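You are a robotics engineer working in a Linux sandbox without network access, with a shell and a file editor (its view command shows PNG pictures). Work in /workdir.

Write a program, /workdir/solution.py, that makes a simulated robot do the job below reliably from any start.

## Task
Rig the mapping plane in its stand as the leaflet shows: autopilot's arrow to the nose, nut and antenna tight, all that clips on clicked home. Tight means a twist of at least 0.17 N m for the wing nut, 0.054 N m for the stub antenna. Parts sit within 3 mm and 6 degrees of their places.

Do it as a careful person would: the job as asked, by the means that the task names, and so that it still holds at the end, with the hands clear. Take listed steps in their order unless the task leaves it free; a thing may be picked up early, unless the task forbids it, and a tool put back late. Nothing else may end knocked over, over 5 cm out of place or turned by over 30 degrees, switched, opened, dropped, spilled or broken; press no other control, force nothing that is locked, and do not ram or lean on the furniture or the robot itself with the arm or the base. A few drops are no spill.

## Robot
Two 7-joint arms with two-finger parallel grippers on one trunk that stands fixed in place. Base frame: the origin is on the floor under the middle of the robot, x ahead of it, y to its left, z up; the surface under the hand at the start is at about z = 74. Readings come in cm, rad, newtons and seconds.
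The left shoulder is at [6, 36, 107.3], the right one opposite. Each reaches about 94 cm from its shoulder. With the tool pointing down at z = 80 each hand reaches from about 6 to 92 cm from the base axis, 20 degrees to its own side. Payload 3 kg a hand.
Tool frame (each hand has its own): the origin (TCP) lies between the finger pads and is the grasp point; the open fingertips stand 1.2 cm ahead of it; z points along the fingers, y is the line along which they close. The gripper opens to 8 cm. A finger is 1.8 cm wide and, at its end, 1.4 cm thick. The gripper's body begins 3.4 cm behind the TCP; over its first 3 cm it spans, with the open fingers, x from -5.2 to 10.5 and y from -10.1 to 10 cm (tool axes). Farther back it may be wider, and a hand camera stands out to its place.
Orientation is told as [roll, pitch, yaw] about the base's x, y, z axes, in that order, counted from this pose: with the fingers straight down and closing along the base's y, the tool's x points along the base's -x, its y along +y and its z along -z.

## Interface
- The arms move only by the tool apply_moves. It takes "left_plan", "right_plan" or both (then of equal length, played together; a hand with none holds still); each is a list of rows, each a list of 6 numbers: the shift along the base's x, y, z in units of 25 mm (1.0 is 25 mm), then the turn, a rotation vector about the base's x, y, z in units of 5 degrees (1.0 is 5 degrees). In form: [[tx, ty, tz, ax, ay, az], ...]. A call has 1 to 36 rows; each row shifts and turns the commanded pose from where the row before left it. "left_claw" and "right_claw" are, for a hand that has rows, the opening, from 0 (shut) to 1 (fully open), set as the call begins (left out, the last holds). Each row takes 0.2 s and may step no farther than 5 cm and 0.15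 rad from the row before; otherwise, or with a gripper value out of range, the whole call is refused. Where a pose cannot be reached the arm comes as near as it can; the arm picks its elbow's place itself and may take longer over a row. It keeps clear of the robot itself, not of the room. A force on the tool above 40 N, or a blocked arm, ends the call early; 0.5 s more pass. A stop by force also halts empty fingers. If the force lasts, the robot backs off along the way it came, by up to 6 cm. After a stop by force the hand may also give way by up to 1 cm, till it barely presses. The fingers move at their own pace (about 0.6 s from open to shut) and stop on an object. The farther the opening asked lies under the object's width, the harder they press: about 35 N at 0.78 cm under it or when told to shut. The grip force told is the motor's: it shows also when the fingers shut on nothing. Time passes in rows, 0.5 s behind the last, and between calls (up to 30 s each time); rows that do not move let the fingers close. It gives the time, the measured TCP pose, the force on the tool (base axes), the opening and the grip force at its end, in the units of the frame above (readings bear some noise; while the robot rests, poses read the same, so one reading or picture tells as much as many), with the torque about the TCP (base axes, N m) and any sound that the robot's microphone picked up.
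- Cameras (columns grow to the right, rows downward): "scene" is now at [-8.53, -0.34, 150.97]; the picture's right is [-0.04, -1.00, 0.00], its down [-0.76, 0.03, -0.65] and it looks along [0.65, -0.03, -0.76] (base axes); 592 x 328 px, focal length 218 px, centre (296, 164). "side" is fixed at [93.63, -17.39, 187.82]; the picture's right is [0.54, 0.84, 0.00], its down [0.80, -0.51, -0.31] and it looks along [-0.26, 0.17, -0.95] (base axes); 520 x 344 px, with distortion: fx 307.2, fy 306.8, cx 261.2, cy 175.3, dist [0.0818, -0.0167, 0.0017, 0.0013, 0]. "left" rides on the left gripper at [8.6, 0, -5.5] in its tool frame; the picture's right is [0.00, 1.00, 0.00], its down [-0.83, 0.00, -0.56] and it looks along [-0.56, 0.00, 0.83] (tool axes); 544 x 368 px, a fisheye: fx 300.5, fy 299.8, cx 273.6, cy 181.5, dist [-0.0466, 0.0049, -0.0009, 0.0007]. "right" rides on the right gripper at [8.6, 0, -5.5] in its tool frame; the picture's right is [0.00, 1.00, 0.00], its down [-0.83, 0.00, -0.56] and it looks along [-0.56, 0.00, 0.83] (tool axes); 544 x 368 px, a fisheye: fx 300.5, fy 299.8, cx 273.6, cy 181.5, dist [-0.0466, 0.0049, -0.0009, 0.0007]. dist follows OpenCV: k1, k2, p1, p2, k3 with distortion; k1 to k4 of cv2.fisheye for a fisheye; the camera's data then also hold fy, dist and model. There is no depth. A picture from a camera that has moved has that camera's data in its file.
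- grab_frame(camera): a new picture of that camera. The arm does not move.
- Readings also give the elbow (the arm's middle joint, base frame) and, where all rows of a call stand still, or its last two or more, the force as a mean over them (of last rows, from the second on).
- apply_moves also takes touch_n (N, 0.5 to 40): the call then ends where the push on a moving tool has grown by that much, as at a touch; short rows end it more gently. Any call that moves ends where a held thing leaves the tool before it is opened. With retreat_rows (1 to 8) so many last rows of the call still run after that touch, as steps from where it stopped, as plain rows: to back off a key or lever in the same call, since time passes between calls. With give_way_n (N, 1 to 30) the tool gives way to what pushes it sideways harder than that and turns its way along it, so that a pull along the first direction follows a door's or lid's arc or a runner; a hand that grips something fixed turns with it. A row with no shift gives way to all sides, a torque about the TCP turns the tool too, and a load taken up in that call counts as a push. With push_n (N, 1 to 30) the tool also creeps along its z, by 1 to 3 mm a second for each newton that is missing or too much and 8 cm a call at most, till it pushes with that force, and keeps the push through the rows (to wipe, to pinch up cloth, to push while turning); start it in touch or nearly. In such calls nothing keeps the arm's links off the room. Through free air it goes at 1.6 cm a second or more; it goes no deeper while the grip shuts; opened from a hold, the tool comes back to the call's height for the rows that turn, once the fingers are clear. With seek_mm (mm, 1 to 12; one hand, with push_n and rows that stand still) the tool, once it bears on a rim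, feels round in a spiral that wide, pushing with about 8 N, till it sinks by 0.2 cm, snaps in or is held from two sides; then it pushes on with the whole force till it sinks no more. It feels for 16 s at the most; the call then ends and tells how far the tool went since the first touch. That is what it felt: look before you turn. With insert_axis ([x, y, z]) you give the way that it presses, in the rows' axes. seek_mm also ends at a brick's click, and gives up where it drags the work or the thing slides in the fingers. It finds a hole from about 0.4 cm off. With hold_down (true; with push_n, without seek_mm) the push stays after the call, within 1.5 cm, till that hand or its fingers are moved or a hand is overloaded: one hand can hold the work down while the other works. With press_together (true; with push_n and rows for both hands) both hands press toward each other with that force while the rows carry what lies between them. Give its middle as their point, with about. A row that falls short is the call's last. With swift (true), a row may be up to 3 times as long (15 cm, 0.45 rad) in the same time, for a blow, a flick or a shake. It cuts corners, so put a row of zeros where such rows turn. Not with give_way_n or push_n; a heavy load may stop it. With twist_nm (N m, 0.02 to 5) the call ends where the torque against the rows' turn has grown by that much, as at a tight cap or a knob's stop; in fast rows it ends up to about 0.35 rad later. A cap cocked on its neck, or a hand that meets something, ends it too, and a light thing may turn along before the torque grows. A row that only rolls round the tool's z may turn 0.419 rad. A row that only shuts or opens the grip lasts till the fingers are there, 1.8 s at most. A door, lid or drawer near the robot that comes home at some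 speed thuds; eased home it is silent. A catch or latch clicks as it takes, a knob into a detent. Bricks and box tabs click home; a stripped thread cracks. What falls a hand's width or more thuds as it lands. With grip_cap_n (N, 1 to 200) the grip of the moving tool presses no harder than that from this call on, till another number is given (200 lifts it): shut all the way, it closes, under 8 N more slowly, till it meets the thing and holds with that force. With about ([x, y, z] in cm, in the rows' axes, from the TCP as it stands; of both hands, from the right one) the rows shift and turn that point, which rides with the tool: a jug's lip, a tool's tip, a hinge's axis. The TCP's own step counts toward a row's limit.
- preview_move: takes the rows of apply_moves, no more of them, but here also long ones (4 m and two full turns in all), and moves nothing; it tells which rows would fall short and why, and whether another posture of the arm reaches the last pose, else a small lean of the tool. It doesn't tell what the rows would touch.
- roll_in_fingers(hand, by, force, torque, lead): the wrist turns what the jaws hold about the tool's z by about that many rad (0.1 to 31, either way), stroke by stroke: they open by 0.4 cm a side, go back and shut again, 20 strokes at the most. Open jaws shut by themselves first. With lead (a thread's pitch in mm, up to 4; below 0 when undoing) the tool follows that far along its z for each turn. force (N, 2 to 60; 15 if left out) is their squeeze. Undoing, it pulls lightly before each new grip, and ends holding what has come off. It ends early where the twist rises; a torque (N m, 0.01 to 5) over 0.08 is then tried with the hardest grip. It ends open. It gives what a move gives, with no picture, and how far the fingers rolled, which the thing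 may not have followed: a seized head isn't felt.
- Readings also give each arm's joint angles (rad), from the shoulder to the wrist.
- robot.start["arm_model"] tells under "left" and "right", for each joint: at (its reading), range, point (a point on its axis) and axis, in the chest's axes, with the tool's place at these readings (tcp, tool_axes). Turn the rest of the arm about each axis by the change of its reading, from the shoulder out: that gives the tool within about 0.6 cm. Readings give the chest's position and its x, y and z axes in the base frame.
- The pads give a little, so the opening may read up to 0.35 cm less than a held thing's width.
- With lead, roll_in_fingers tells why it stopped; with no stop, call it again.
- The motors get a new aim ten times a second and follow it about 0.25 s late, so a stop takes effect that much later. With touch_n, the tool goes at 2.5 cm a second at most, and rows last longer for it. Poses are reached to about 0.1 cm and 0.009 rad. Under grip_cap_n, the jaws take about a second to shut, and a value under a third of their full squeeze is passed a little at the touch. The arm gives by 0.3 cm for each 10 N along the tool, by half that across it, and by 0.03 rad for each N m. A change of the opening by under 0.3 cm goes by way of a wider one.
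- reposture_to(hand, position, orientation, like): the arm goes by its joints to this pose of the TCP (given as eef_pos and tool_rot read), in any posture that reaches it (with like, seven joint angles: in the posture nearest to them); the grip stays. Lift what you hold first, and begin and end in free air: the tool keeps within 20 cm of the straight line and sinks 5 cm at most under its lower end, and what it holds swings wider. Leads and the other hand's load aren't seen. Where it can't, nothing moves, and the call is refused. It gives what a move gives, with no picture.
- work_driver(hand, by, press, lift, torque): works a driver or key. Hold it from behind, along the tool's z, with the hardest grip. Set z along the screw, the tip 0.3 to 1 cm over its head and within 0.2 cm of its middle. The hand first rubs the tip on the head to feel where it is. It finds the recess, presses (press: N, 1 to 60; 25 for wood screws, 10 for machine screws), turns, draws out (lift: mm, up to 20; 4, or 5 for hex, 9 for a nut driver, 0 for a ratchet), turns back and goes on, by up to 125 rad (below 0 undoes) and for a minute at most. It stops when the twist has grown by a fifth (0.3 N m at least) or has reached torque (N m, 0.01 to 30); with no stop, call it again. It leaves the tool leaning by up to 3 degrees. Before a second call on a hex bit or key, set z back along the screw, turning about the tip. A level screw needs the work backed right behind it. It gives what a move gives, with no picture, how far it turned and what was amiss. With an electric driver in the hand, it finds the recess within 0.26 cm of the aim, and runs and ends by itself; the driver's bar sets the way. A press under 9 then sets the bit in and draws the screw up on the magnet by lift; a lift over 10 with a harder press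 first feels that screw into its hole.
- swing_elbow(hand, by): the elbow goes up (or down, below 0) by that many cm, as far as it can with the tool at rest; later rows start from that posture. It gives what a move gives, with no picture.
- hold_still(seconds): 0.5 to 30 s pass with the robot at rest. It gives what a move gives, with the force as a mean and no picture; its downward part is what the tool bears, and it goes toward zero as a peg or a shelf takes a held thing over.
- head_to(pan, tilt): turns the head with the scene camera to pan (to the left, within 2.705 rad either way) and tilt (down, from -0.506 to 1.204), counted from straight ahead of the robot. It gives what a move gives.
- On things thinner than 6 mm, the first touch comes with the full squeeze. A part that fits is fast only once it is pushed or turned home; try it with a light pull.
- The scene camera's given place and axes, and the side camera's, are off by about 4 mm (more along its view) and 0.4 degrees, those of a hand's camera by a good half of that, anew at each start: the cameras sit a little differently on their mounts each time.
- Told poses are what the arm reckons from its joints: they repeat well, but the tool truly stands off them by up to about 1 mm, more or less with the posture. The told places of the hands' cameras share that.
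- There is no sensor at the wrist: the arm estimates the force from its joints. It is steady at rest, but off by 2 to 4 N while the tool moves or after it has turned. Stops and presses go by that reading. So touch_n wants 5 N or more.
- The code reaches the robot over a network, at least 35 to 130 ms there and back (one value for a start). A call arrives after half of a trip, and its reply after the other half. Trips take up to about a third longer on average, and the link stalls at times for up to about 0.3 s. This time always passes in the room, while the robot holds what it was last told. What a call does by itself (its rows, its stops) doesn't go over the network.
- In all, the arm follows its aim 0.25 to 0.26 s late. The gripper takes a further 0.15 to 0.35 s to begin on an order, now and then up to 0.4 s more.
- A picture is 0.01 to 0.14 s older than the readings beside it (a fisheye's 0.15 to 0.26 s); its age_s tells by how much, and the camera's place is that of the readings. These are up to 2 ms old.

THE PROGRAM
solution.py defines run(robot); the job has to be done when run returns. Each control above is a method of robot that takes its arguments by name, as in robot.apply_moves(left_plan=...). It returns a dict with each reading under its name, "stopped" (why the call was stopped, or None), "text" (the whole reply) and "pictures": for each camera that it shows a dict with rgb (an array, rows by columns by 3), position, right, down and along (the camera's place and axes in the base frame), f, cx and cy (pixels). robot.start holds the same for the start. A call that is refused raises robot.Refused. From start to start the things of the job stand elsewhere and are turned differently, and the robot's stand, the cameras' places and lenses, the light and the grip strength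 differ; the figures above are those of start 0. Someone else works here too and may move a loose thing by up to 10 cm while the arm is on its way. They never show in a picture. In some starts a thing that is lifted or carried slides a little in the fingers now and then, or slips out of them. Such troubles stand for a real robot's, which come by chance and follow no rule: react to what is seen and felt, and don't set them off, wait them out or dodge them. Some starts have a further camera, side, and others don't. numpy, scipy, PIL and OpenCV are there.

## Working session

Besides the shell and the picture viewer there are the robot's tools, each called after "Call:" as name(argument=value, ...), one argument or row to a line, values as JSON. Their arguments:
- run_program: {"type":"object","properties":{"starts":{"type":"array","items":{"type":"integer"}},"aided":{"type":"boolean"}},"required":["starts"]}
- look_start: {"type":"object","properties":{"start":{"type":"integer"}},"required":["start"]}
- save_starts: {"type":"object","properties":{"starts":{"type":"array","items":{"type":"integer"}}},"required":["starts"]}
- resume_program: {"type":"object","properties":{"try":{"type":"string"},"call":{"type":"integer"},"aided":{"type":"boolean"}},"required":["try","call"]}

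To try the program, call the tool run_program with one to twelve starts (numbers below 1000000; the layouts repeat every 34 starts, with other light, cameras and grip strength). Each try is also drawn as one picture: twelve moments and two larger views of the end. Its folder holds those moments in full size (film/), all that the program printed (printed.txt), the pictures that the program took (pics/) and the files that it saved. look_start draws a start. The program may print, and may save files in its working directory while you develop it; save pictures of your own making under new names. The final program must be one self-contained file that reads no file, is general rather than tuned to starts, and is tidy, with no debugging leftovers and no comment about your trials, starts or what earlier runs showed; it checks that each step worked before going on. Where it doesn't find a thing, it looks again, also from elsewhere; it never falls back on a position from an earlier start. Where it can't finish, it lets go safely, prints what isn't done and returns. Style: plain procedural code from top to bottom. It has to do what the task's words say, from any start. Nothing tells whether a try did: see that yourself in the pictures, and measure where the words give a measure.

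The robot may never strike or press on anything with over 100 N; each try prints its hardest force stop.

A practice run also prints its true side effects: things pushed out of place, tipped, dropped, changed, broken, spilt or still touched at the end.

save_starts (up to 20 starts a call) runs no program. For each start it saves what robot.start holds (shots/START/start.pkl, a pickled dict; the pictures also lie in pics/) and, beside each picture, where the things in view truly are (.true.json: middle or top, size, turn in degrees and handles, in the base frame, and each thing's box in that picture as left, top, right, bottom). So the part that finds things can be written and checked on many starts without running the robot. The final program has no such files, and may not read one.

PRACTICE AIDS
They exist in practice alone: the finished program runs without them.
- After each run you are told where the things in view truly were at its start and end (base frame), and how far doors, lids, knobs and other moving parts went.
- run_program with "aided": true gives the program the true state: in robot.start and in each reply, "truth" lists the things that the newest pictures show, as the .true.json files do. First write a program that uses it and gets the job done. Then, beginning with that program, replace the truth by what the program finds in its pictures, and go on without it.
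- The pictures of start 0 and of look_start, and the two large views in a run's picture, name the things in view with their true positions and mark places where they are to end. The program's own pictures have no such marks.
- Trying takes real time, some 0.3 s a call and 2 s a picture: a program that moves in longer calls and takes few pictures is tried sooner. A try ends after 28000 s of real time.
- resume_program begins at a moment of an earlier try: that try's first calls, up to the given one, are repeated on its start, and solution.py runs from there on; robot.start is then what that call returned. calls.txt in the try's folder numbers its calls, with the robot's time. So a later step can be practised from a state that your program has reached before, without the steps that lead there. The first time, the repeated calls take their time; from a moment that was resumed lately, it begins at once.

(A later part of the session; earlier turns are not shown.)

```bash
cd /workdir && cat src/60_plan.py
```

```text
# ---------------------------------------------------------------- room for the hand

MAP_CELL, MAP_STEP = 0.15, 0.11
MAP_CORNER, MAP_SIZE = np.array([10.0, -84.0]), (760, 1120)
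MARGINS = (0.15, 0.5, 1.0, 1.7)


def shell(solids, spacing):
    """Points on the faces of convex solids."""
    points = np.vstack([cover(corners[face], spacing) for corners in solids for face in ConvexHull(corners).simplices])
    points = np.vstack([*solids, points])
    return points[thinned(points, spacing)].astype(np.float32)


FINGER_POINTS = shell([corners for _, corners in SHAPES["finger"][0]] + [box(span(0.88), (0, 1.4), (0, 1.2))], 0.3)
BODY_POINTS = shell([np.vstack([box(span(2.1), span(10.1), [-3.4]), box(span(3.1), span(10.4), (-6.5, -11.0))]),
                     box((-5.2, -2.5), span(1.7), (-7.7, -3.9)),
                     carry(shift(9.15, 0, -6.25) @ turn(y=-0.6), box(span(1.1), span(1.2), span(1.0))),
                     mirrored([(2.5, 0.6, -8.0), (2.5, 0.6, -9.0), (8.6, 0.6, -6.1), (8.6, 0.6, -7.0)])], 0.7)
KEY_POINTS = BODY_POINTS[BODY_POINTS[:, 2] > -7.8][spread_out(BODY_POINTS[BODY_POINTS[:, 2] > -7.8], 90)]
WRIST_POINTS = shell([post(0, 0, [(5.5, -11.0), (5.5, -28.0)], 10)], 2.0)
BALL_POINTS = shell([post(0, 0, [(2.5, -6.0), (5.5, -3.5), (6.5, 0), (5.5, 3.5)], 8)], 2.2)


def map_cells(points):
    cells = ((points[..., :2] - MAP_CORNER) / MAP_CELL + 0.5).astype(np.int32)
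    return np.clip(cells[..., 0], 0, MAP_SIZE[0] - 1), np.clip(cells[..., 1], 0, MAP_SIZE[1] - 1)


def height_maps(things):
    """How high the things stand over the table, grown by each of the margins."""
    return drawn_maps(tuple((kind, tuple(pose.ravel())) for kind, pose in things))


@functools.lru_cache(8)
def drawn_maps(things):
    heights = np.zeros(MAP_SIZE, np.uint8)
    for kind, pose in things:
        points = carry(np.reshape(pose, (4, 4)), MODELS[kind].skin)
        steps = np.clip(np.round((points[:, 2] - job.table) / MAP_STEP), 1, 238).astype(np.uint8)
        np.maximum.at(heights, map_cells(points), steps)
    left, top, columns, rows = cv2.boundingRect(heights)
    used = np.s_[max(top - 12, 0):top + rows + 12, max(left - 12, 0):left + columns + 12]
    maps = np.zeros((len(MARGINS), *MAP_SIZE), np.uint8)
    for k, margin in enumerate(MARGINS):
        size = 2 * round(margin / MAP_CELL) + 1
        grown = cv2.dilate(heights[used], cv2.getStructuringElement(cv2.MORPH_ELLIPSE, (size, size)))
        maps[k][used] = grown + (grown > 0) * np.uint8(0.7 * margin / MAP_STEP)
    return maps


def margins_kept(points, maps):
    """For rows of points, how many of the maps all of a row lie above."""
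    cells, steps = map_cells(points), (points[..., 2] - job.table) / MAP_STEP
    return sum((steps >= heights[cells]).all(-1).astype(int) for heights in maps)


def placed(poses, points):
    """The points carried by each of the poses."""
    poses = np.asarray(poses, np.float32)
    return np.asarray(points, np.float32) @ poses[:, :3, :3].transpose(0, 2, 1) + poses[:, None, :3, 3]


def finger_points(opening):
    return np.vstack([carry(finger, FINGER_POINTS) for finger in finger_poses(min(opening, WIDEST))])


def arm_is_clear(hand, tools, joints, maps):
    """Whether the wrist and the forearm, which bulges toward the other arm, pass over all things."""
    _, points, axes = arm_poses(hand, joints)
    wrist, forearm, inward = points[:, 4], points[:, 3] - points[:, 4], -SIDE[hand] * axes[:, 5]
    balls = [(wrist + part * forearm + bulge * inward)[:, None] + size * BALL_POINTS
             for part, bulge, size in ((0, 0, 1), (0.2, 0, 1), (0, 8.7, 0.8), (0.17, 7.5, 0.65))]
    return margins_kept(np.concatenate(balls + [placed(tools, WRIST_POINTS)], 1), maps[3:]) > 0


def slant(tools):
    return np.arccos(np.clip(-tools[..., 2, 2], -1, 1))


def still_open(costs):
    """The indices of the finite costs, in batches."""
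    indices = np.flatnonzero(costs < np.inf)
    return [indices[first:first + 200] for first in range(0, len(indices), 200)]


def stance_costs(hand, tools, width, maps):
    """How awkward each tool pose is around a thing so wide (inf: no reach or no room), and the joints."""
    tools, fingers = np.asarray(tools), finger_points(width + 0.5)
    joints, across = np.zeros((len(tools), 7)), np.maximum(-SIDE[hand] * tools[:, 1, 3], 0)
    costs = np.where((across > 28) | (slant(tools) > 70 * DEG), np.inf, 0.015 * across)
    for pose in job.bad_spots:
        costs += 3 * (length((tools - pose)[:, :2, 3]) < 3) * (np.abs(tools - pose)[:, :3, :3].max((1, 2)) < 0.2)
    for points, lowest, grown, prices in ((KEY_POINTS, 0.3, maps[1:2], [0]), (fingers, 0.03, maps[:3], [1.2, 0.3, 0]),
                                          (BODY_POINTS, 0.3, maps[1:], [1.0, 0.3, 0])):
        for some in still_open(costs):
            there = placed(tools[some], points)
            costs[some] += np.take([np.inf, *prices],
                                   margins_kept(there, grown) * (there[..., 2].min(1) > job.table + lowest))
    for some in still_open(costs):
        joints[some], strain = solve_arm(hand, tools[some])
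        costs[some] += np.where(arm_is_clear(hand, tools[some], joints[some], maps), strain, np.inf)
    return costs, joints


# ---------------------------------------------------------------- grips and seats

SEATING, MOVING, RIGHTING, TURNING, ASKEW, PRESSING = "seating", "moving", "righting", "turning", "askew", "pressing"


def grip(width, floor, x=0.0, y=0.0, angles=(90,), rise=0, cost=0.0, uses=(SEATING, MOVING, RIGHTING)):
    """Where a part may be held: the fingers close along one of the angles and reach down to the floor."""
    ways = [(turn(z=angle * DEG) @ turn(y=rise * DEG))[:3, 0] * sign for angle in angles for sign in (1, -1)]
    return Record(width=width, floor=floor, point=np.array([x, y, floor + 0.85]), ways=ways, cost=cost, uses=uses)


def askew_grips(long, wide, top, xs=(0,), most=90, rises=(0, 10, -10, 20, -20)):
    """For tight corners: the jaws catch the top of a block at any angle, and turn it as they close."""
    grips = []
    for x, angle, rise, bite in itertools.product(xs, range(90 - most, 91 + most, 10), rises, (1.1, 0.6)):
        along, across = np.abs([np.cos(angle * DEG), np.sin(angle * DEG)]) + 1e-6
        width = min(long * along + wide * across, (wide + 2.4 * along) / across, (long + 2.4 * across) / along)
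        slope = np.sin(abs(rise) * DEG)
        off = abs(angle - 90) if most < 90 else min(angle % 90, -angle % 90)
        if width < 7.4 and (not x or abs(angle - 90) < 60):
            grips.append(grip(width + 1.7 * slope, max(top - bite - slope * width / 2, 0.15), x, 0, [angle], rise,
                              0.04 * off + 0.08 * abs(rise) + 2 * (1.1 - bite), [ASKEW]))
    return grips


def box_grips(long, wide, top, floor, xs=(0,)):
    return ([grip(wide, floor, uses=(SEATING, MOVING)), grip(long, floor, angles=[0], cost=0.2, uses=[MOVING]),
             grip(wide, 0.6 * top - 0.85, uses=[RIGHTING]), grip(long, 0.6 * top - 0.85, angles=[0], uses=[RIGHTING])]
            + askew_grips(long, wide, top, xs))


ROUND = range(0, 180, 15)


def disc_grips(wide, floor):
    return [grip(wide, floor, angles=ROUND)] + [
        grip(wide + 0.02 * abs(rise), 0.6, angles=range(0, 180, 6), rise=rise, cost=0.08 * abs(rise), uses=[ASKEW])
        for rise in (6, -6, 11, -11)]


WINGS = (("green wing", 1), ("red wing", -1))
GRIPS = {
    "battery": box_grips(5.2, 3.2, 3.3, 2.1, (0, 1.5, -1.5)),
    "camera": box_grips(3.0, 3.6, 3.3, 2.1),
    "autopilot": box_grips(2.8, 3.0, 3.2, 2.5),
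    "hatch": [grip(5.6, floor, x, cost=0.06 * x * x + floor - 0.7, uses=(MOVING, RIGHTING, SEATING)[:3 - (abs(x) > 3)])
              for x in (0, 2.5, -2.5, 5, -5) for floor in (0.7, 1.5)] + [grip(2.3, 0.3, x, rise=90, uses=[RIGHTING])
                                                                         for x in span(2.5)],
    "gps": disc_grips(3.2, 0.25),
    **{wing: [grip(2.3, 1.4, -0.6, way * 9.2), grip(1.9, 1.3, -0.6, way * 16.5, cost=1.0),
              grip(6.95, -0.6, 0.2, way * 26.3, [0], uses=[TURNING]),
              grip(7.4, -0.6, 0.15, way * 21, [0], uses=[RIGHTING])] for wing, way in WINGS},
    "clamp": [grip(5.4, 0.17), grip(7.6, 0.17, angles=[0], cost=2.5, uses=[MOVING])]
    + [grip(5.4, 0.17, x, cost=0.6, uses=[MOVING]) for x in span(2)],
    "nut": disc_grips(2.5, 0.3) + [grip(2.5, 0.85, angles=ROUND, cost=1.0, uses=[MOVING])],
    "servo": box_grips(2.3, 1.2, 2.3, 1.1),
    "pod": [grip(2.4, 1.32, -0.4), grip(2.4, 1.32, 0.6, uses=[TURNING])] + askew_grips(9.0, 2.4, 2.4, (0.3, -2.4), 40)
    + [grip(2.4, 1.32, x, rise=rise, cost=0.3 + 0.03 * abs(rise), uses=[MOVING])
       for x in (0.3, -2.4) for rise in (0, 12, -12, 21, -21)]
    + [grip(2.4, 1.32, -2.8, rise=side * rise, uses=[RIGHTING]) for rise in (30, 42, 52, 58, 64, 75) for side in (1, -1)],
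    "winglet": [grip(0.5, 2.2, 0.5), grip(0.5, 3.6, 1.2, cost=0.6), grip(0.5, 4.5, 1.6, cost=1.2, uses=[MOVING]),
                grip(4.2, 0.38, 0.1, angles=[0], uses=[RIGHTING]), grip(5.4, 1.8, 1.2, rise=90, uses=[ASKEW])]
    + askew_grips(3.0, 0.5, 5.0, [1.5], 50),
    "tailplane": [grip(5.0, 0.15, y=y, angles=[0], cost=0.3 * abs(y)) for y in (0, 1.0, -1.0)]
    + [grip(5.1, 0.15, 0.22, -1.7 * way, [17.3 * way], cost=2.5, uses=[SEATING]) for way in (1, -1)]
    + [grip(1.0, 0.8, 0.4, uses=[PRESSING])],
    "fin": [grip(0.6, 4.6, 0.7), grip(0.6, 6.2, 1.3, cost=0.6), grip(0.6, 7.2, 1.6, cost=1.2, uses=[MOVING]),
            grip(4.8, 0.6, angles=[0], uses=[RIGHTING]), grip(3.5, 3.6, 0.8, angles=[0], rise=13, uses=[ASKEW])]
    + askew_grips(3.2, 0.6, 7.5, [1.4], 50),
    "antenna": [grip(1.1, 4.1, angles=ROUND, uses=(SEATING, MOVING)),
                grip(1.2, 2.2, angles=ROUND, uses=(MOVING, RIGHTING))],
}
TILTS = np.array([turn(y=angle * DEG) for angle in (0, 8, -8, 16, -16, 24, -24, 30, -30, 36, -36, 41, -41, 46, -46,
                                                    54, -54)])
PAD_CORNERS = box(span(0.88), [0], (-0.5, 1.2))


def seat(kind, base, x, y, z, depth, turns=(0,), leans=(0,), tilt=31):
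    """A step of the leaflet: the part's place on its base, how deep it goes in, and the turns that look alike.

    At the end of the arms' reach the part may go in at one of the leans, and the hand may tilt on it.
    """
    return Record(kind=kind, base=base, place=shift(x, y, z), depth=depth, turns=[turn(z=a * DEG) for a in turns],
                  leans=np.multiply(leans, DEG), tilt=tilt * DEG)


EITHER_WAY, ANY_WAY = (0, 180), range(0, 360, 15)
STEPS = [seat("battery", "fuselage", -15.6, 0, 4.35, 1.8, EITHER_WAY),
         seat("camera", "fuselage", -10.9, 0, 4.35, 1.8, EITHER_WAY),
         seat("autopilot", "fuselage", -7.35, 0, 4.35, 1.8),
         seat("hatch", "fuselage", -12.0, 0, 6.17, 2.4, EITHER_WAY),
         seat("gps", "hatch", 0, 0, 2.37, 0.9, ANY_WAY),
         *[seat(wing, "fuselage", 0, 0, 8.58, 2.0) for wing, _ in WINGS],
         seat("clamp", "fuselage", 0, 0, 9.78, 1.85, EITHER_WAY),
         seat("nut", "fuselage", 0, 0, 10.58, 1.05, ANY_WAY, tilt=2),
         *[seat("servo", wing, -0.6, way * 16.49, 1.38, 0.8, EITHER_WAY) for wing, way in WINGS],
         *[seat("pod", wing, -0.6, way * 9.2, 1.36, 0.8) for wing, way in WINGS],
         *[seat("winglet", wing, -0.6, way * 26.58, 1.4, 0.8) for wing, way in WINGS],
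         seat("tailplane", "fuselage", 16.02, 0, 7.95, 2.0, leans=(0, 4, 7, 9, 11, 13, 15), tilt=47),
         seat("fin", "fuselage", 16.02, 0, 8.75, 1.2, tilt=47),
         seat("antenna", "fuselage", 7.8, 0, 8.7, 0.9, ANY_WAY, (0, 1.5, 3, 4), tilt=2)]
TWIST = {"nut": 0.17, "antenna": 0.054}
CLIPS = ("hatch", "gps", "pod", "winglet", "fin")


def grip_poses(hold, pose):
    """The tool poses that take a thing at this pose by one of its grips."""
    tools = np.zeros((0, 4, 4))
    for closing in hold.ways @ pose[:3, :3].T:
        if abs(closing[2]) < 0.38:
            along = (closing * closing[2] - UP) / np.sqrt(1 - closing[2] ** 2)
            upright = shift(*carry(pose, hold.point))
            upright[:3, :3] = np.transpose([np.cross(closing, along), closing, along])
            tools = np.vstack([tools, upright @ TILTS @ shift(z=-0.35)])
    if is_upright(pose):
        tools[:, :3, 3] += np.outer(hold.floor - placed(inverse(pose) @ tools, PAD_CORNERS)[..., 2].min(1), pose[:3, 2])
    lowest = placed(tools, PAD_CORNERS)[..., 2].min(1) - np.abs(tools[:, 2, 1]) * (hold.width / 2 + 1.7)
    tools[:, 2, 3] += np.maximum(job.table + 0.1 - lowest, 0)
    return tools[(lowest > job.table - 0.15) | (ASKEW not in hold.uses)]


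def is_covered(kind, pose, others, margin):
    """Whether a wing or the tailplane reaches over the thing, or within this margin of it."""
    points = carry(pose, MODELS[kind].skin[MODELS[kind].skin_picks])
    return any(hidden_by(MODELS[other], place, points, points[0] + 1e4 * UP, margin).any()
               for other, place in others if other.endswith(("wing", "tailplane"))
               and carry(place, MODELS[other].middle)[2] > points[:, 2].mean() + 0.5)


def pick_options(kind, pose, others, use, count, tilt=np.pi):
    """For each hand and grip, the best tool poses that take the thing, with their costs and joints."""
    if is_covered(kind, pose, others, 0.1):
        return []
    maps, options = height_maps(others), []
    with_itself = height_maps([(kind, pose)])[1:2]
    for hold in (hold for hold in GRIPS[kind] if use in hold.uses):
        tools = grip_poses(hold, pose)
        tools = tools[-tools[:, :3, 2] @ pose[:3, 2] >= np.cos(tilt)]
        for hand in HANDS:
            costs, joints = stance_costs(hand, tools, hold.width, maps)
            costs += hold.cost + 1.5 * slant(tools) + 0.15 * (hand != job.hand)
            best = np.argsort(costs)[:np.isfinite(costs).sum()]
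            best = best[margins_kept(placed(tools[best], BODY_POINTS), with_itself) > 0][:count]
            if len(best):
                options.append(Record(hand=hand, hold=hold, tools=tools[best], costs=costs[best], joints=joints[best]))
    return sorted(options, key=lambda option: option.costs[0])


def moving_use(pose):
    return MOVING if is_upright(pose) else RIGHTING


def pick_cost(kind, pose, others):
    options = [] if is_covered(kind, pose, others, 1.2) else pick_options(kind, pose, others, moving_use(pose), 1)
    return options[0].costs[0] if options else np.inf


def carry_plans(pose, options, goals, others, strict=0.5):
    """Ways to take a thing from its pose to one of the goals, the best first.

    goals are pairs of a pose and its cost; strict weighs the tool's slant there.
    """
    maps, plans = height_maps(others), []
    for option in options if goals else ():
        ends = (np.array([goal for goal, _ in goals]) @ inverse(pose) @ option.tools[:, None]).reshape(-1, 4, 4)
        costs, joints = stance_costs(option.hand, ends, option.hold.width, maps)
        swing = np.abs(joints - np.repeat(option.joints, len(goals), 0)).max(1)
        costs += (option.costs[:, None] + [cost for _, cost in goals]).ravel() + strict * slant(ends) ** 2 + 0.1 * swing
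        plans += [Record(hand=option.hand, hold=option.hold, tool=inverse(pose) @ option.tools[k // len(goals)],
                         goal=goals[k % len(goals)][0], cost=costs[k]) for k in np.flatnonzero(costs < np.inf)]
    return sorted(plans, key=lambda plan: plan.cost)


# ---------------------------------------------------------------- planning ahead

def poses_of(*left_out):
    return [(thing.kind, thing.pose) for thing in job.things
            if thing.pose is not None and not any(thing is other for other in left_out)]


def thing_called(kind):
    return next(thing for thing in job.things if thing.kind == kind)


def loose_parts():
    return [thing for thing in job.things if thing.kind in GRIPS and not thing.seated and thing.pose is not None]


def middle_of(thing):
    return thing.last_seen if thing.pose is None else carry(thing.pose, MODELS[thing.kind].middle)


def seat_pose(step):
    base = thing_called(step.base)
    if base.seated:
        return base.pose @ step.place
    return seat_pose(next(other for other in STEPS if other.kind == step.base)) @ step.place


def seat_plans(part, pose, others):
    """Ways to take the part straight to its seat."""
    step = STEPS[part.step]
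    options, home = pick_options(part.kind, pose, others, SEATING, 32, step.tilt), seat_pose(step)
    for angle in step.leans:
        leaning = raised(home, 5 * angle) @ turn(y=-angle)
        plans = carry_plans(pose, options, [(leaning @ alike, 60 * angle) for alike in step.turns], others, 6.0)
        if plans:
            return plans
    return []


def rigged_up_to(number):
    """The things that stay, with the plane as it is before this step."""
    return ([(kind, pose) for kind, pose in poses_of() if kind not in GRIPS]
            + [(step.kind, seat_pose(step)) for step in STEPS[:number]])


def would_be_shut_in(part, number):
    """Whether this step would leave a loose part hard to get at."""
    step = STEPS[number]
    if number < 3 or not near_to([(step.kind, seat_pose(step))], part.kind, part.pose, 22.0):
        return False
    after = pick_cost(part.kind, part.pose, rigged_up_to(number + 1))
    return after > 2.2 and after >= pick_cost(part.kind, part.pose, rigged_up_to(number)) + 0.8


def room_around(others):
    """For each map cell, how far it is to the nearest thing or to the table's edge."""
    free = job.top & (height_maps(others)[0] == 0)
    return cv2.distanceTransform(free.astype(np.uint8), cv2.DIST_L2, 3) * MAP_CELL


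def free_places(part, stance, count):
    """Poses and costs for the part, standing that way up, at so many bare spots in each strip of the table."""
    model, target = MODELS[part.kind], carry(seat_pose(STEPS[part.step]), MODELS[part.kind].middle)
    rigged = rigged_up_to(len(STEPS))
    room = room_around(rigged + poses_of(part))
    headroom = room_around([(kind, pose) for kind, pose in rigged if kind != "rest"])
    spots = np.array(list(itertools.product(range(36, 85, 2), range(-62, 63, 2), [job.table])))
    worth = (0.4 * np.minimum(room[map_cells(spots)] - model.radius, 5) + 0.2 * np.minimum(headroom[map_cells(spots)], 12)
             - 0.02 * (length(spots - middle_of(part)) + length(spots - target))
             - sum(length(spots - place) < model.radius + 14 for place in part.keep_off) * 3.0)
    centred, places = shift(*-carry(stance, model.middle)[:2]) @ stance, []
    for strip in (0, 1, 2, 3) * count:
        best = np.where(np.digitize(spots[:, 1], (-27, 0, 27)) == strip, worth, -np.inf).argmax()
        spot, value = spots[best], worth[best]
        worth[length(spots - spot) < 9] = -np.inf
        for angle in np.arange(0, 360, 30) * DEG:
            goal = shift(*spot) @ turn(z=angle) @ centred
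            spare = room[map_cells(carry(goal, model.skin[model.skin_picks]))].min()
            if spare > 1.0:
                places.append((goal, 0.3 * max(3 - spare, 0) - value))
    return places


def rocking_path(kind, pose, tool):
    """Tool poses that let a leaning part, which pivots between the fingers, down onto its foot."""
    corners, twist = carry(pose, MODELS[kind].corners), np.r_[0, 0, 0, turn_between(pose, at_rest(kind, pose))]
    straighten, pivot, path = -0.4 * twist * (length(twist) > 45 * DEG), corners[corners[:, 2].argmin()], []
    for share in np.linspace(0, 1, int(length(twist) / (2.5 * DEG)) + 2):
        rocked, there = nudged(SAME, share * twist, pivot), nudged(tool, share * straighten, tool[:3, 3])
        there[:3, 3] = carry(rocked, tool[:3, 3]) + (pivot[2] - carry(rocked, corners)[:, 2].min()) * UP
        path.append(raised(there, max(job.table + 0.1 - carry(there, PAD_CORNERS)[:, 2].min(), 0)))
    return path


def turning_plans(part, pose, others):
    """Ways to turn a long part over: it is taken by one end, stood on the other, and let down beyond that."""
    options, goals = pick_options(part.kind, pose, others, TURNING, 40), []
    for (goal, cost), angle in itertools.product(free_places(part, SAME, 4) if options else (), (1.1, 1.25, 1.4)):
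        along = MODELS[part.kind].middle - options[0].hold.point
        leaning = resting(part.kind, goal, np.sin(angle) * np.round(along / length(along)) - np.cos(angle) * UP)
        goals.append((raised(leaning, job.table), cost + 4 * angle))
    return [plan for plan in carry_plans(pose, options, goals, others)[:80] if np.isfinite(stance_costs(
        plan.hand, rocking_path(part.kind, plan.goal, plan.goal @ plan.tool)[::-5], WIDEST, height_maps(others))[0]).all()]


def righting_plans(part, pose, others):
    """Ways to give a fallen part a quarter turn: taken with the hand tilted one way, set down tilted the other."""
    if lean(pose) > 130 * DEG and any(TURNING in hold.uses for hold in GRIPS[part.kind]):
        return turning_plans(part, pose, others)
    if lean(pose) > 130 * DEG or part.kind == "hatch" and abs(pose[2, 1]) > 0.7:
        downs = [down for down in SIDES if down in FALLEN.get(part.kind, ()) and abs(pose[2, :3] @ down) < 0.7]
    else:
        downs = [-UP]
    askew, shorts = (0.9, (19, 30, 40)) if part.kind == "pod" else (0.15, (0, 7, 13, 16, 19))
    options, plans = pick_options(part.kind, pose, others, RIGHTING, 400), []
    for down in np.array(downs):
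        fitting, goals = [], []
        for option in options:
            level = np.abs(option.tools[:, :3, 1] @ np.transpose([UP, pose[:3, :3] @ down])).max(1) < askew
            if level.any():
                fitting.append(changed(option, tools=option.tools[level], costs=option.costs[level],
                                       joints=option.joints[level]))
        for goal, cost in free_places(part, resting(part.kind, SAME, down), 3) if fitting else ():
            for short in np.radians(shorts):
                leaning = resting(part.kind, goal, np.cos(short) * down - np.sin(short) * pose[2, :3])
                goals.append((raised(leaning, job.table), cost + 6 * short + 36 * short ** 2))
        plans += carry_plans(pose, fitting, goals, others)
    return sorted(plans, key=lambda plan: plan.cost)


def best_onward(part, plans):
    """Of ways to set a part down, the best one from whose end it can go on toward its seat in its turn."""
    later = rigged_up_to(part.step) + [(other.kind, other.pose) for other in loose_parts() if other.step > part.step]
    plans = list({id(plan.goal): plan for plan in plans[::-1]}.values())
    plans.sort(key=lambda plan: plan.cost)
    totals = []
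    for plan in plans:
        pose = raised(at_rest(part.kind, plan.goal), job.table)
        upright = is_upright(pose)
        onward = seat_plans(part, pose, later) if upright else righting_plans(part, pose, poses_of(part))
        totals.append(plan.cost + (onward[0].cost if onward else np.inf) + 9 * is_covered(part.kind, pose, later, 2.0))
        if np.isfinite(totals).sum() >= (8 if upright else 3) and (min(totals) < plan.cost + 4 or not upright):
            break
    return plans[np.argmin(totals)] if plans else None


def righting_plan(part, others):
    return None if is_upright(part.pose) else best_onward(part, righting_plans(part, part.pose, others))


def aside_plan(part, others, use=None):
    """The best way to set a part down, the same way up, on bare table."""
    options = pick_options(part.kind, part.pose, others, use or moving_use(part.pose), 4)[:4]
    goals = free_places(part, raised(at_rest(part.kind, part.pose), 0.2), 4) if options else []
    return best_onward(part, carry_plans(part.pose, options, goals, others))


def askew_plan(part, others):
    return aside_plan(part, others, ASKEW)


def bearing_points(part):
    """Places on top of a part that lie well over its foot."""
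    skin = carry(part.pose, MODELS[part.kind].skin)
    foot = skin[skin[:, 2] < skin[:, 2].min() + 0.2]
    points = np.vstack([foot.mean(0) + share * (foot[spread_out(foot, count)] - foot.mean(0))
                        for share, count in ((0, 1), (0.35, 4), (0.7, 8))])
    points = points[thinned(points - points[0], 0.9)]
    points[:, 2] = [skin[length((skin - point)[:, :2]) < 0.7, 2].max() for point in points]
    return points


def slide_plan(part, others):
    """A way to slide a low part, under a fingertip, to where it can be gripped."""
    spots = bearing_points(part)
    if spots[:, 2].max() > job.table + 4:
        return None
    maps, low = height_maps(others), height_maps([(kind, pose) for kind, pose in others if pose[2, 3] < job.table + 3])
    turns = np.vstack([turn(z=yaw * DEG) @ DOWN @ TILTS[:11] @ turn(x=rise * DEG)
                       for yaw in range(0, 360, 10) for rise in (0, 12, -12, 22, -22)])
    tips = placed(turns, box(span(0.61), span(1.43), [1.2]))
    bearing = tips[..., 2:] < tips[..., 2:].min(1, keepdims=True) + 0.01
    turns[:, :3, 3] = -(tips * bearing).sum(1) / bearing.sum(1)
    points, tools = np.repeat(spots, len(turns), 0), np.tile(turns, (len(spots), 1, 1))
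    tools[:, :3, 3] += points
    first = np.array([stance_costs(hand, tools, 0, maps)[0] + 3 * slant(tools) for hand in HANDS])
    outline, ways = carry(part.pose, MODELS[part.kind].skin[MODELS[part.kind].skin_picks]), []
    for way in np.vstack([ring(0, 0, 0, distance, 16) for distance in (2.0, 4.0, 6.5, 9.0)]) if first.min() < np.inf else ():
        track = outline + 0.2 * UP + np.linspace(0.6 / length(way), 1, 10)[:, None, None] * way
        spare = margins_kept(track, low[:2])
        if spare.all() and (np.diff(spare) >= 0).all() and spare[-1] == 2 and job.top[map_cells(track)].all():
            ways.append((pick_cost(part.kind, shift(*way) @ part.pose, others) + 0.1 * length(way), way))
    plans = []
    for cost, way in sorted((pair for pair in ways if pair[0] < np.inf), key=lambda pair: pair[0])[:12]:
        ahead, astray, _ = ((points - middle_of(part)) @ turn(z=np.arctan2(way[1], way[0]))[:3, :3]).T
        costs = cost + first + np.abs(astray) + 0.5 * np.maximum(-ahead, 0)
        for hand, row in zip(HANDS, costs):
            best = np.argsort(row)[:min(300, np.isfinite(row).sum())]
            totals = row[best] + np.mean([stance_costs(hand, shift(*part_way * way) @ tools[best], 0, maps)[0]
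                                          for part_way in np.linspace(0.2, 1, 5)], 0)
            plans += [Record(hand=hand, tool=inverse(part.pose) @ tools[k], way=way, cost=total)
                      for k, total in zip(best, totals) if total < np.inf]
    return min(plans, key=lambda plan: plan.cost, default=None)


def clearing_plan(part, waiting=()):
    """The next move toward having a part upright and easy to get at: the part to move, and how."""
    part.keep_off, waiting = [middle_of(other) for other in waiting], (*waiting, part)
    near = [other for other in loose_parts() if not any(other is one for one in waiting)
            and near_to([(other.kind, other.pose)], part.kind, part.pose, 11.0)]
    near.sort(key=lambda other: length(carry(other.pose, MODELS[other.kind].skin) - middle_of(part)).min())
    for planner in (righting_plan, aside_plan, askew_plan, slide_plan):
        plan = planner(part, poses_of(part))
        if plan:
            return part, plan
        if planner is not righting_plan and near and len(waiting) < 4 and planner(part, poses_of(part, *near)):
            hindrance = next(other for count, other in enumerate(near, 1)
                             if count == len(near) or planner(part, poses_of(part, *near[:count])))
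            move = clearing_plan(hindrance, waiting)
            if move:
                return move
    return None
```

```bash
cd /workdir && cat src/70_job.py
```

```text
# ---------------------------------------------------------------- getting about

def yaw_and_tilt(tool):
    yaw = np.arctan2(-tool[0, 1] - tool[1, 0], tool[1, 1] - tool[0, 0])
    return yaw, turn_between(turn(z=yaw) @ DOWN, tool)


def route(hand, goal):
    """Tool poses from above where the hand is to above the goal, clear of all things."""
    start, maps = job.aim[hand], height_maps(poses_of())
    (yaw, tilt), (end_yaw, end_tilt) = yaw_and_tilt(start), yaw_and_tilt(goal)
    change = solve_arm(hand, [goal])[0][0] - joints_now(hand)
    swing = SIDE[hand] * (change[6] - change[0])
    swing += wrapped(end_yaw - yaw - swing)
    points = np.vstack([BODY_POINTS[::3], finger_points(0)[::5], finger_points(WIDEST)[::5]])
    if job.load:
        model = MODELS[job.load.part.kind]
        points = np.vstack([points, carry(job.load.held, model.skin[model.skin_picks])])
    for farthest, height in itertools.product((100, 72, 62, 50), (14, 18, 23, 29, 41)):
        corners = np.array([start[:3, 3], start[:3, 3], goal[:3, 3], goal[:3, 3]])
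        corners[:, 2] = np.maximum(corners[:, 2], job.table + height)
        corners[1:3, 0] = np.minimum(corners[1:3, 0], farthest)
        marks = np.cumsum(np.r_[0, length(np.diff(corners, axis=0))] / 4.4
                          + [0, 1e-6, 1e-6, 1e-6])
        marks[2:] += max(np.hypot(swing, length(end_tilt - tilt)) / 0.14 - (marks[2] - marks[1]), 0)
        path = []
        for mark in np.linspace(0, marks[-1], 2 * int(marks[-1]) + 3):
            part = np.interp(mark, marks, [0, 0, 1, 1])
            path.append(shift(*(np.interp(mark, marks, axis) for axis in corners.T))
                        @ turn(*tilt + part * (end_tilt - tilt)) @ turn(z=yaw + part * swing) @ DOWN)
        joints, strain = solve_arm(hand, path)
        if (margins_kept(placed(path, points) - UP, maps[3:]).all() and arm_is_clear(hand, path, joints, maps).all()
                and np.isfinite(strain[2:-2]).all()):
            break
    return path[::2]


def travel(hand, goal, opening=None):
    """Rise, cross over and come down to the goal."""
    path = route(hand, goal)
    glide(hand, [path[0], *path, path[-1], goal], opening=opening)
    joints = solve_arm(hand, [goal])[0][0]
    if np.abs(joints - joints_now(hand)).max() > 0.45 or length(tool_pose(hand)[:3, 3] - goal[:3, 3]) > 0.5:
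        note("joints off", joints_now(hand) - joints)  # DEV
        reposture(hand, goal, joints)


def parking(hand):
    return shift(37, SIDE[hand] * 50, job.table + 38) @ turn(z=-SIDE[hand] * 70 * DEG) @ DOWN


def park(hand):
    if length(job.aim[hand][:3, 3] - parking(hand)[:3, 3]) > 1:
        travel(hand, parking(hand))


def work_with(hand):
    """Only one hand at a time is over the work."""
    park(HANDS[hand == "left"])
    job.hand = hand
```

```bash
cd /workdir && cat src/75_look.py src/90_run.py
```

```text
# ---------------------------------------------------------------- looking

KIT = (("leaflet", 1), ("green wing", 1), ("red wing", 1), ("rest", 2), ("hatch", 1), ("tailplane", 1), ("pod", 2),
       ("clamp", 1), ("battery", 1), ("camera", 1), ("autopilot", 1), ("fin", 1), ("winglet", 2), ("antenna", 1),
       ("gps", 1), ("nut", 1), ("servo", 2))

# How high over the table a fallen part may lie: on it, on the stand or another part, or on the plane.
LEVELS = (0, 0.8, 2.2, 4.4, 6.1, 8.4, 9.8)

# In the fingers these show only their edge, so a small slide cannot be told.
EDGE_ON = ("winglet", "fin")


def new_thing(kind, pose):
    step = next((number for number, step in enumerate(STEPS) if step.kind == kind), None)
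    return Record(kind=kind, pose=pose, step=step, seated=step is None, last_seen=None, upset=False, doubted=False,
                  moves=0, staged=False, keep_off=[])


def lose(thing):
    if thing.pose is not None:
        thing.last_seen, thing.pose, thing.upset = middle_of(thing), None, True


def sweep(stations):
    """Pictures from both hands, side by side high over the table."""
    views = []
    for x, y, pitch, opening in stations:
        move_both({hand: shift(x, y + SIDE[hand] * 26, job.table + 32) @ turn(y=pitch * DEG) @ DOWN for hand in HANDS},
                  opening)
        views += [take_view(hand) for hand in HANDS]
    return views


def survey():
    """Find out how the cameras sit on the hands, and where the table and all things on it are."""
    views = sweep([(53, 0, 24, 8), (53, 21, 24, 6), (72, 18, 8, 4), (75, 0, 8, 8), (72, -18, 8, 7), (53, -21, 24, 3)])
    for hand in HANDS:
        own = [view for view in views if view.hand == hand]
        told = np.mean([inverse(view.tool) @ view.told for view in own], 0)
        told[:3, :3] = Rotation.from_matrix(told[:3, :3]).as_matrix()
        job.mount[hand] = fit_mount(own, told)
        for view in own:
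            view.pose = view.tool @ job.mount[hand]
    for stations in ([], [(46, -16, 10, 8), (62, -16, 30, 8), (62, 16, 30, 8), (46, 16, 10, 8)]):
        views += sweep(stations)
        volume = paint_volume(views, MAP_CORNER, MAP_CORNER + np.multiply(MAP_SIZE, MAP_CELL), job.table)
        job.things = [new_thing(kind, pose) for pose in find(views, volume, "fuselage", 1, [])
                      for kind in ("fuselage", "stand")]
        if job.things:
            break
    else:
        raise Trouble("the plane is nowhere to be seen")
    job.top = cv2.resize(volume.top, MAP_SIZE[::-1], interpolation=cv2.INTER_NEAREST) > 0
    strike_out(volume, "stand", thing_called("stand").pose)
    for kind, count in KIT:
        poses = find(views, volume, kind, count, poses_of())
        job.things += [new_thing(kind, pose) for pose in poses + [None] * (count - len(poses))]
    for number in {thing.step for thing in loose_parts()}:
        part_for(number)
    note("survey", {k: v[:3] for k, v in DEBUG.items() if len(v) > dict(KIT).get(k, 1) or not v})  # DEV


def look_around(place, radius, height, count):
    """Pictures of a place from so many sides."""
    views, maps = [], height_maps(poses_of())
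    turns = [turn(z=yaw * DEG) @ turn(y=pitch * DEG) @ DOWN @ shift(*-job.mount["left"][:3, 3])
             for yaw in range(0, 360, 30) for pitch in (-20, 0, 15, 30)]
    for eye in place + ring(0, 0, height, radius, count):
        tools = np.vstack([shift(*eye) @ shift(-back, 0, up) @ turns for back in (0, 8, 16) for up in (0, 6)])
        cameras = tools @ job.mount["left"]
        rays = place - cameras[:, :3, 3]
        askance = np.arccos((rays * (cameras[:, :3, 2] - 0.15 * cameras[:, :3, 1])).sum(1) / length(rays) / 1.02)
        tight = margins_kept(placed(tools, np.vstack([KEY_POINTS, finger_points(WIDEST)[::20]])), maps[3:]) == 0
        costs = np.array([stance_costs(hand, tools, WIDEST, maps)[0] + 6 * askance ** 2 + 1.5 * (hand != job.hand)
                          + 0.2 * length(cameras[:, :3, 3] - eye) + 0.2 * length(tools[:, :3, 0] - job.aim[hand][:3, 0])
                          + 5 * tight for hand in HANDS])
        hand, k = np.unravel_index(costs.argmin(), costs.shape)
        if costs.min() < np.inf:
            work_with(HANDS[hand])
            travel(job.hand, tools[k], WIDEST)
            views.append(take_view(job.hand))
    return views


def find_missing(views, place, levels):
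    """Look in pictures of a place for all things that are lost, and then closely at the parts that turn up."""
    for level in levels:
        wanted = [thing for thing in job.things if thing.pose is None and (not level or thing.last_seen is not None)]
        if not wanted:
            break
        volume = paint_volume(views, place[:2] - 30, place[:2] + 30, job.table + level)
        for kind, pose in poses_of():
            strike_out(volume, kind, pose)
        for thing in wanted:
            thing.pose = next(iter(find(views, volume, thing.kind, 1, poses_of(), thing.upset)), None)
            note("looked for", thing.kind, level, DEBUG[thing.kind][:3], thing.pose is not None and thing.pose[:3, 3])  # DEV
        for thing in wanted:
            last_seen = thing.last_seen
            if thing.pose is not None and thing.kind in GRIPS:
                examine(thing, 0.35)
            thing.last_seen, thing.staged = last_seen if thing.pose is None else None, False


def examine(part, least):
    """Make sure of a part, and of which way up it lies, from close by on four sides."""
    views = look_around(middle_of(part), 11.0, 13 + MODELS[part.kind].radius, 4)
    others = near_to(poses_of(part), part.kind, part.pose)
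    score, part.pose = which_way_up(views, part.kind, part.pose, others, job.table)
    note("examined", part.kind, score, middle_of(part), "up", part.pose[2, :3], DEBUG["way"])  # DEV
    if score < least:
        lose(part)


def search(thing):
    """Look for a thing around where it was last."""
    place = np.r_[thing.last_seen[:2], job.table]
    find_missing(look_around(place, 9.0, 27, 3), place, LEVELS)
    thing.last_seen = None


def uncover(part):
    """Look all over the table for a part, and then under the wings."""
    for place in itertools.product((45, 75), (45, 15, -15, -45), [job.table]):
        if part.pose is None:
            find_missing(look_around(np.array(place), 12.0, 27, 3), np.array(place), LEVELS[:1])
    if part.pose is None:
        wing = next((thing for thing in loose_parts() if thing.kind.endswith("wing") and not thing.moves), None)
        if not wing or not move_aside(wing):
            raise Hopeless(f"the {part.kind} is nowhere to be seen")


def fit_again(thing, views, reaches):
    """A thing's pose fitted anew, and its agreement with the last picture that should show it."""
    others = near_to(poses_of(thing), thing.kind, thing.pose)
    if thing.kind == "fuselage":
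        spread = [0.15, 0.15, 0.06, 0.001, 0.001, 0.002]
    elif thing.kind.endswith("wing") or is_propped(thing.kind, thing.pose):
        spread = [0.3, 0.3, 0.3, 0.05, 0.05, 0.05]
    else:
        spread = [0.3, 0.3, 0.06, 0.004, 0.004, 0.05]
    pose = fit_pose(views, thing.kind, thing.pose, spread, others, reaches)
    if not thing.seated:
        views = [max(views[::-1], key=lambda view: min(share_in_sight(view, thing.kind, pose, others), 0.6))]
    return pose, agreement(views, thing.kind, pose, others)


def refit(thing, views, reaches):
    """Fit a thing anew to close pictures; tells whether it may still be there."""
    pose, score = fit_again(thing, views, reaches)
    share = max(share_in_sight(view, thing.kind, pose, near_to(poses_of(thing), thing.kind, pose)) for view in views)
    note("refit", thing.kind, pose[:3, 3] - thing.pose[:3, 3], turn_between(thing.pose, pose) / DEG, score, "seen", share)  # DEV
    if score > 0.3:
        thing.pose = pose
    return score > (0.08 if thing.doubted else 0.18) or share < 0.3


def strayed(view):
    """The loose parts that this picture should show well, and does not."""
    return [part for part in loose_parts() if length(middle_of(part) - view.pose[:3, 3]) < 30
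            and share_in_sight(view, part.kind, part.pose, poses_of(part)) > 0.9
            and fit_again(part, [view], (8, 4, 3))[1] < 0.12]


def refit_load(views):
    """See how the held part has slid or turned in the fingers; tells whether it can be made out."""
    kind, held = job.load.part.kind, job.load.held
    own = [changed(view, tool=SAME, pose=job.mount[view.hand], load=[]) for view in views[-1:]]
    steps = [(0, 0, down, 0, tilt, 0) for down, tilt in ((0, 0), (0.5, 0), (1.2, 0), (0.2, 0.2), (0.2, -0.2))]
    spread = [0.2, 0.05, 0.4, 0.02, 0.15, 0.02]
    if ASKEW in job.load.hold.uses:
        steps += [np.r_[0, 0, 0, share * turn_onto(axis * np.sign(axis[1]), (0, 1, 0))]
                  for axis in held[:3, :3].T if abs(axis[1]) > 0.4 for share in (0.5, 1)]
        spread = [0.4, 0.2, 0.4, 0.15, 0.15, 0.15]
    fits = [fit_pose(own, kind, nudged(held, np.array(step), 0.35 * UP), spread, (), (14, 8, 4, 3)) for step in steps]
    scores = [agreement(own, kind, fit) + 0.05 * (fit is fits[0]) for fit in fits]
    wide = fits[np.argmax(scores)]
    pose = fit_pose(own, kind, wide, [0.03, 0.05, 0.2, 0.005, 0.04, 0.005], (), (4, 3), expected=held)
    m = MODELS[kind].middle  # DEV
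    note("in hand", kind, "wide", carry(wide, m) - carry(held, m), turn_between(held, wide) / DEG, agreement(own, kind, wide), "tight",  # DEV
         carry(pose, m) - carry(held, m), turn_between(held, pose) / DEG, agreement(own, kind, pose))  # DEV
    if agreement(own, kind, wide) > agreement(own, kind, pose) + 0.08:
        pose = wide
    corners = MODELS[kind].corners
    least = 0.35 if kind in EDGE_ON else 0.15
    if length(carry(pose, corners) - carry(held, corners)).mean() > least and max(scores) > 0.3:
        note("SLID")  # DEV
        job.load.held = pose
        views[-1].load = [(kind, views[-1].tool @ pose)]
    return max(scores) > 0.22


# ---------------------------------------------------------------- the job

def move_aside(part):
    """Take one step toward having the part upright and easy to get at; tells whether there was one."""
    part.moves += 1
    part, plan = clearing_plan(part) or (part, None)
    if hasattr(plan, "way"):
        slide(part, plan)
    elif plan:
        pick_up(part, plan)
        set_down(plan.goal)
        part.staged = True
    return plan is not None


def part_for(number):
    """The part for this step; of two alike, the one farther left goes to the left wing."""
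    alike = [thing for thing in job.things if thing.kind == STEPS[number].kind and not thing.seated]
    alike.sort(key=lambda thing: np.inf if thing.pose is None else -thing.pose[1, 3])
    for later, thing in enumerate(alike):
        thing.step = number + later
    return alike[0]


def advance(number):
    """Do the next thing that this step needs; tells whether its part is now seated."""
    for thing in job.things:
        if thing.pose is None and thing.last_seen is not None:
            search(thing)
    part = part_for(number)
    if part.pose is None:
        uncover(part)
        return False
    for other in loose_parts():
        in_danger = other is not part and not other.staged and other.moves < 6 and would_be_shut_in(other, number)
        if in_danger and move_aside(other):
            return False
    plans = seat_plans(part, part.pose, poses_of(part))
    if (not plans or plans[0].cost > 4.5 and not part.staged) and move_aside(part):
        return False
    if not plans:
        lose(part)
        raise Trouble(f"there is no way to get at the {part.kind}")
    put_in(STEPS[number], part, plans[0])
    return True


def rig(number):
    """Carry out one step of the leaflet, trying again where something goes wrong."""
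    troubles, job.bad_spots = [], []
    for _ in range(30):
        try:
            if advance(number):
                return
        except Trouble as trouble:
            note("TROUBLE", trouble)  # DEV
            troubles.append(str(trouble))
            job.bad_spots.append(tool_pose(job.hand))
            let_go()
            if len(troubles) > 9:
                break
    raise Hopeless(troubles[-1] if troubles else f"the {STEPS[number].kind} cannot be brought to its seat")


def begin(robot):
    job.robot, job.now = robot, dict(robot.start)
    chest = shift(*job.now["chest position"])
    chest[:3, :3] = np.transpose(job.now["chest axes"])
    for hand in HANDS:
        arm = {name: np.array(values, float) for name, values in job.now["arm_model"][hand].items()}
        tool = shift(*arm["tcp"])
        tool[:3, :3] = Rotation.from_matrix(arm["tool_axes"].T).as_matrix()
        job.arms[hand] = Record(chest=chest, tool=tool, at=arm["at"], ranges=arm["range"], points=arm["point"],
                                axes=arm["axis"] / length(arm["axis"])[:, None])
        job.aim[hand], job.opening[hand] = tool_pose(hand), WIDEST
    survey()


def run(robot):
    done = 0
    try:
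        begin(robot)
        for number in range(len(STEPS)):
            rig(number)
            done += 1
        print("The plane is rigged.")
    except (Trouble, Hopeless) as reason:
        print(f"Stopped: {reason}. Not done:", ", ".join(step.kind for step in STEPS[done:]))
    with contextlib.suppress(Trouble):
        park(job.hand)
```

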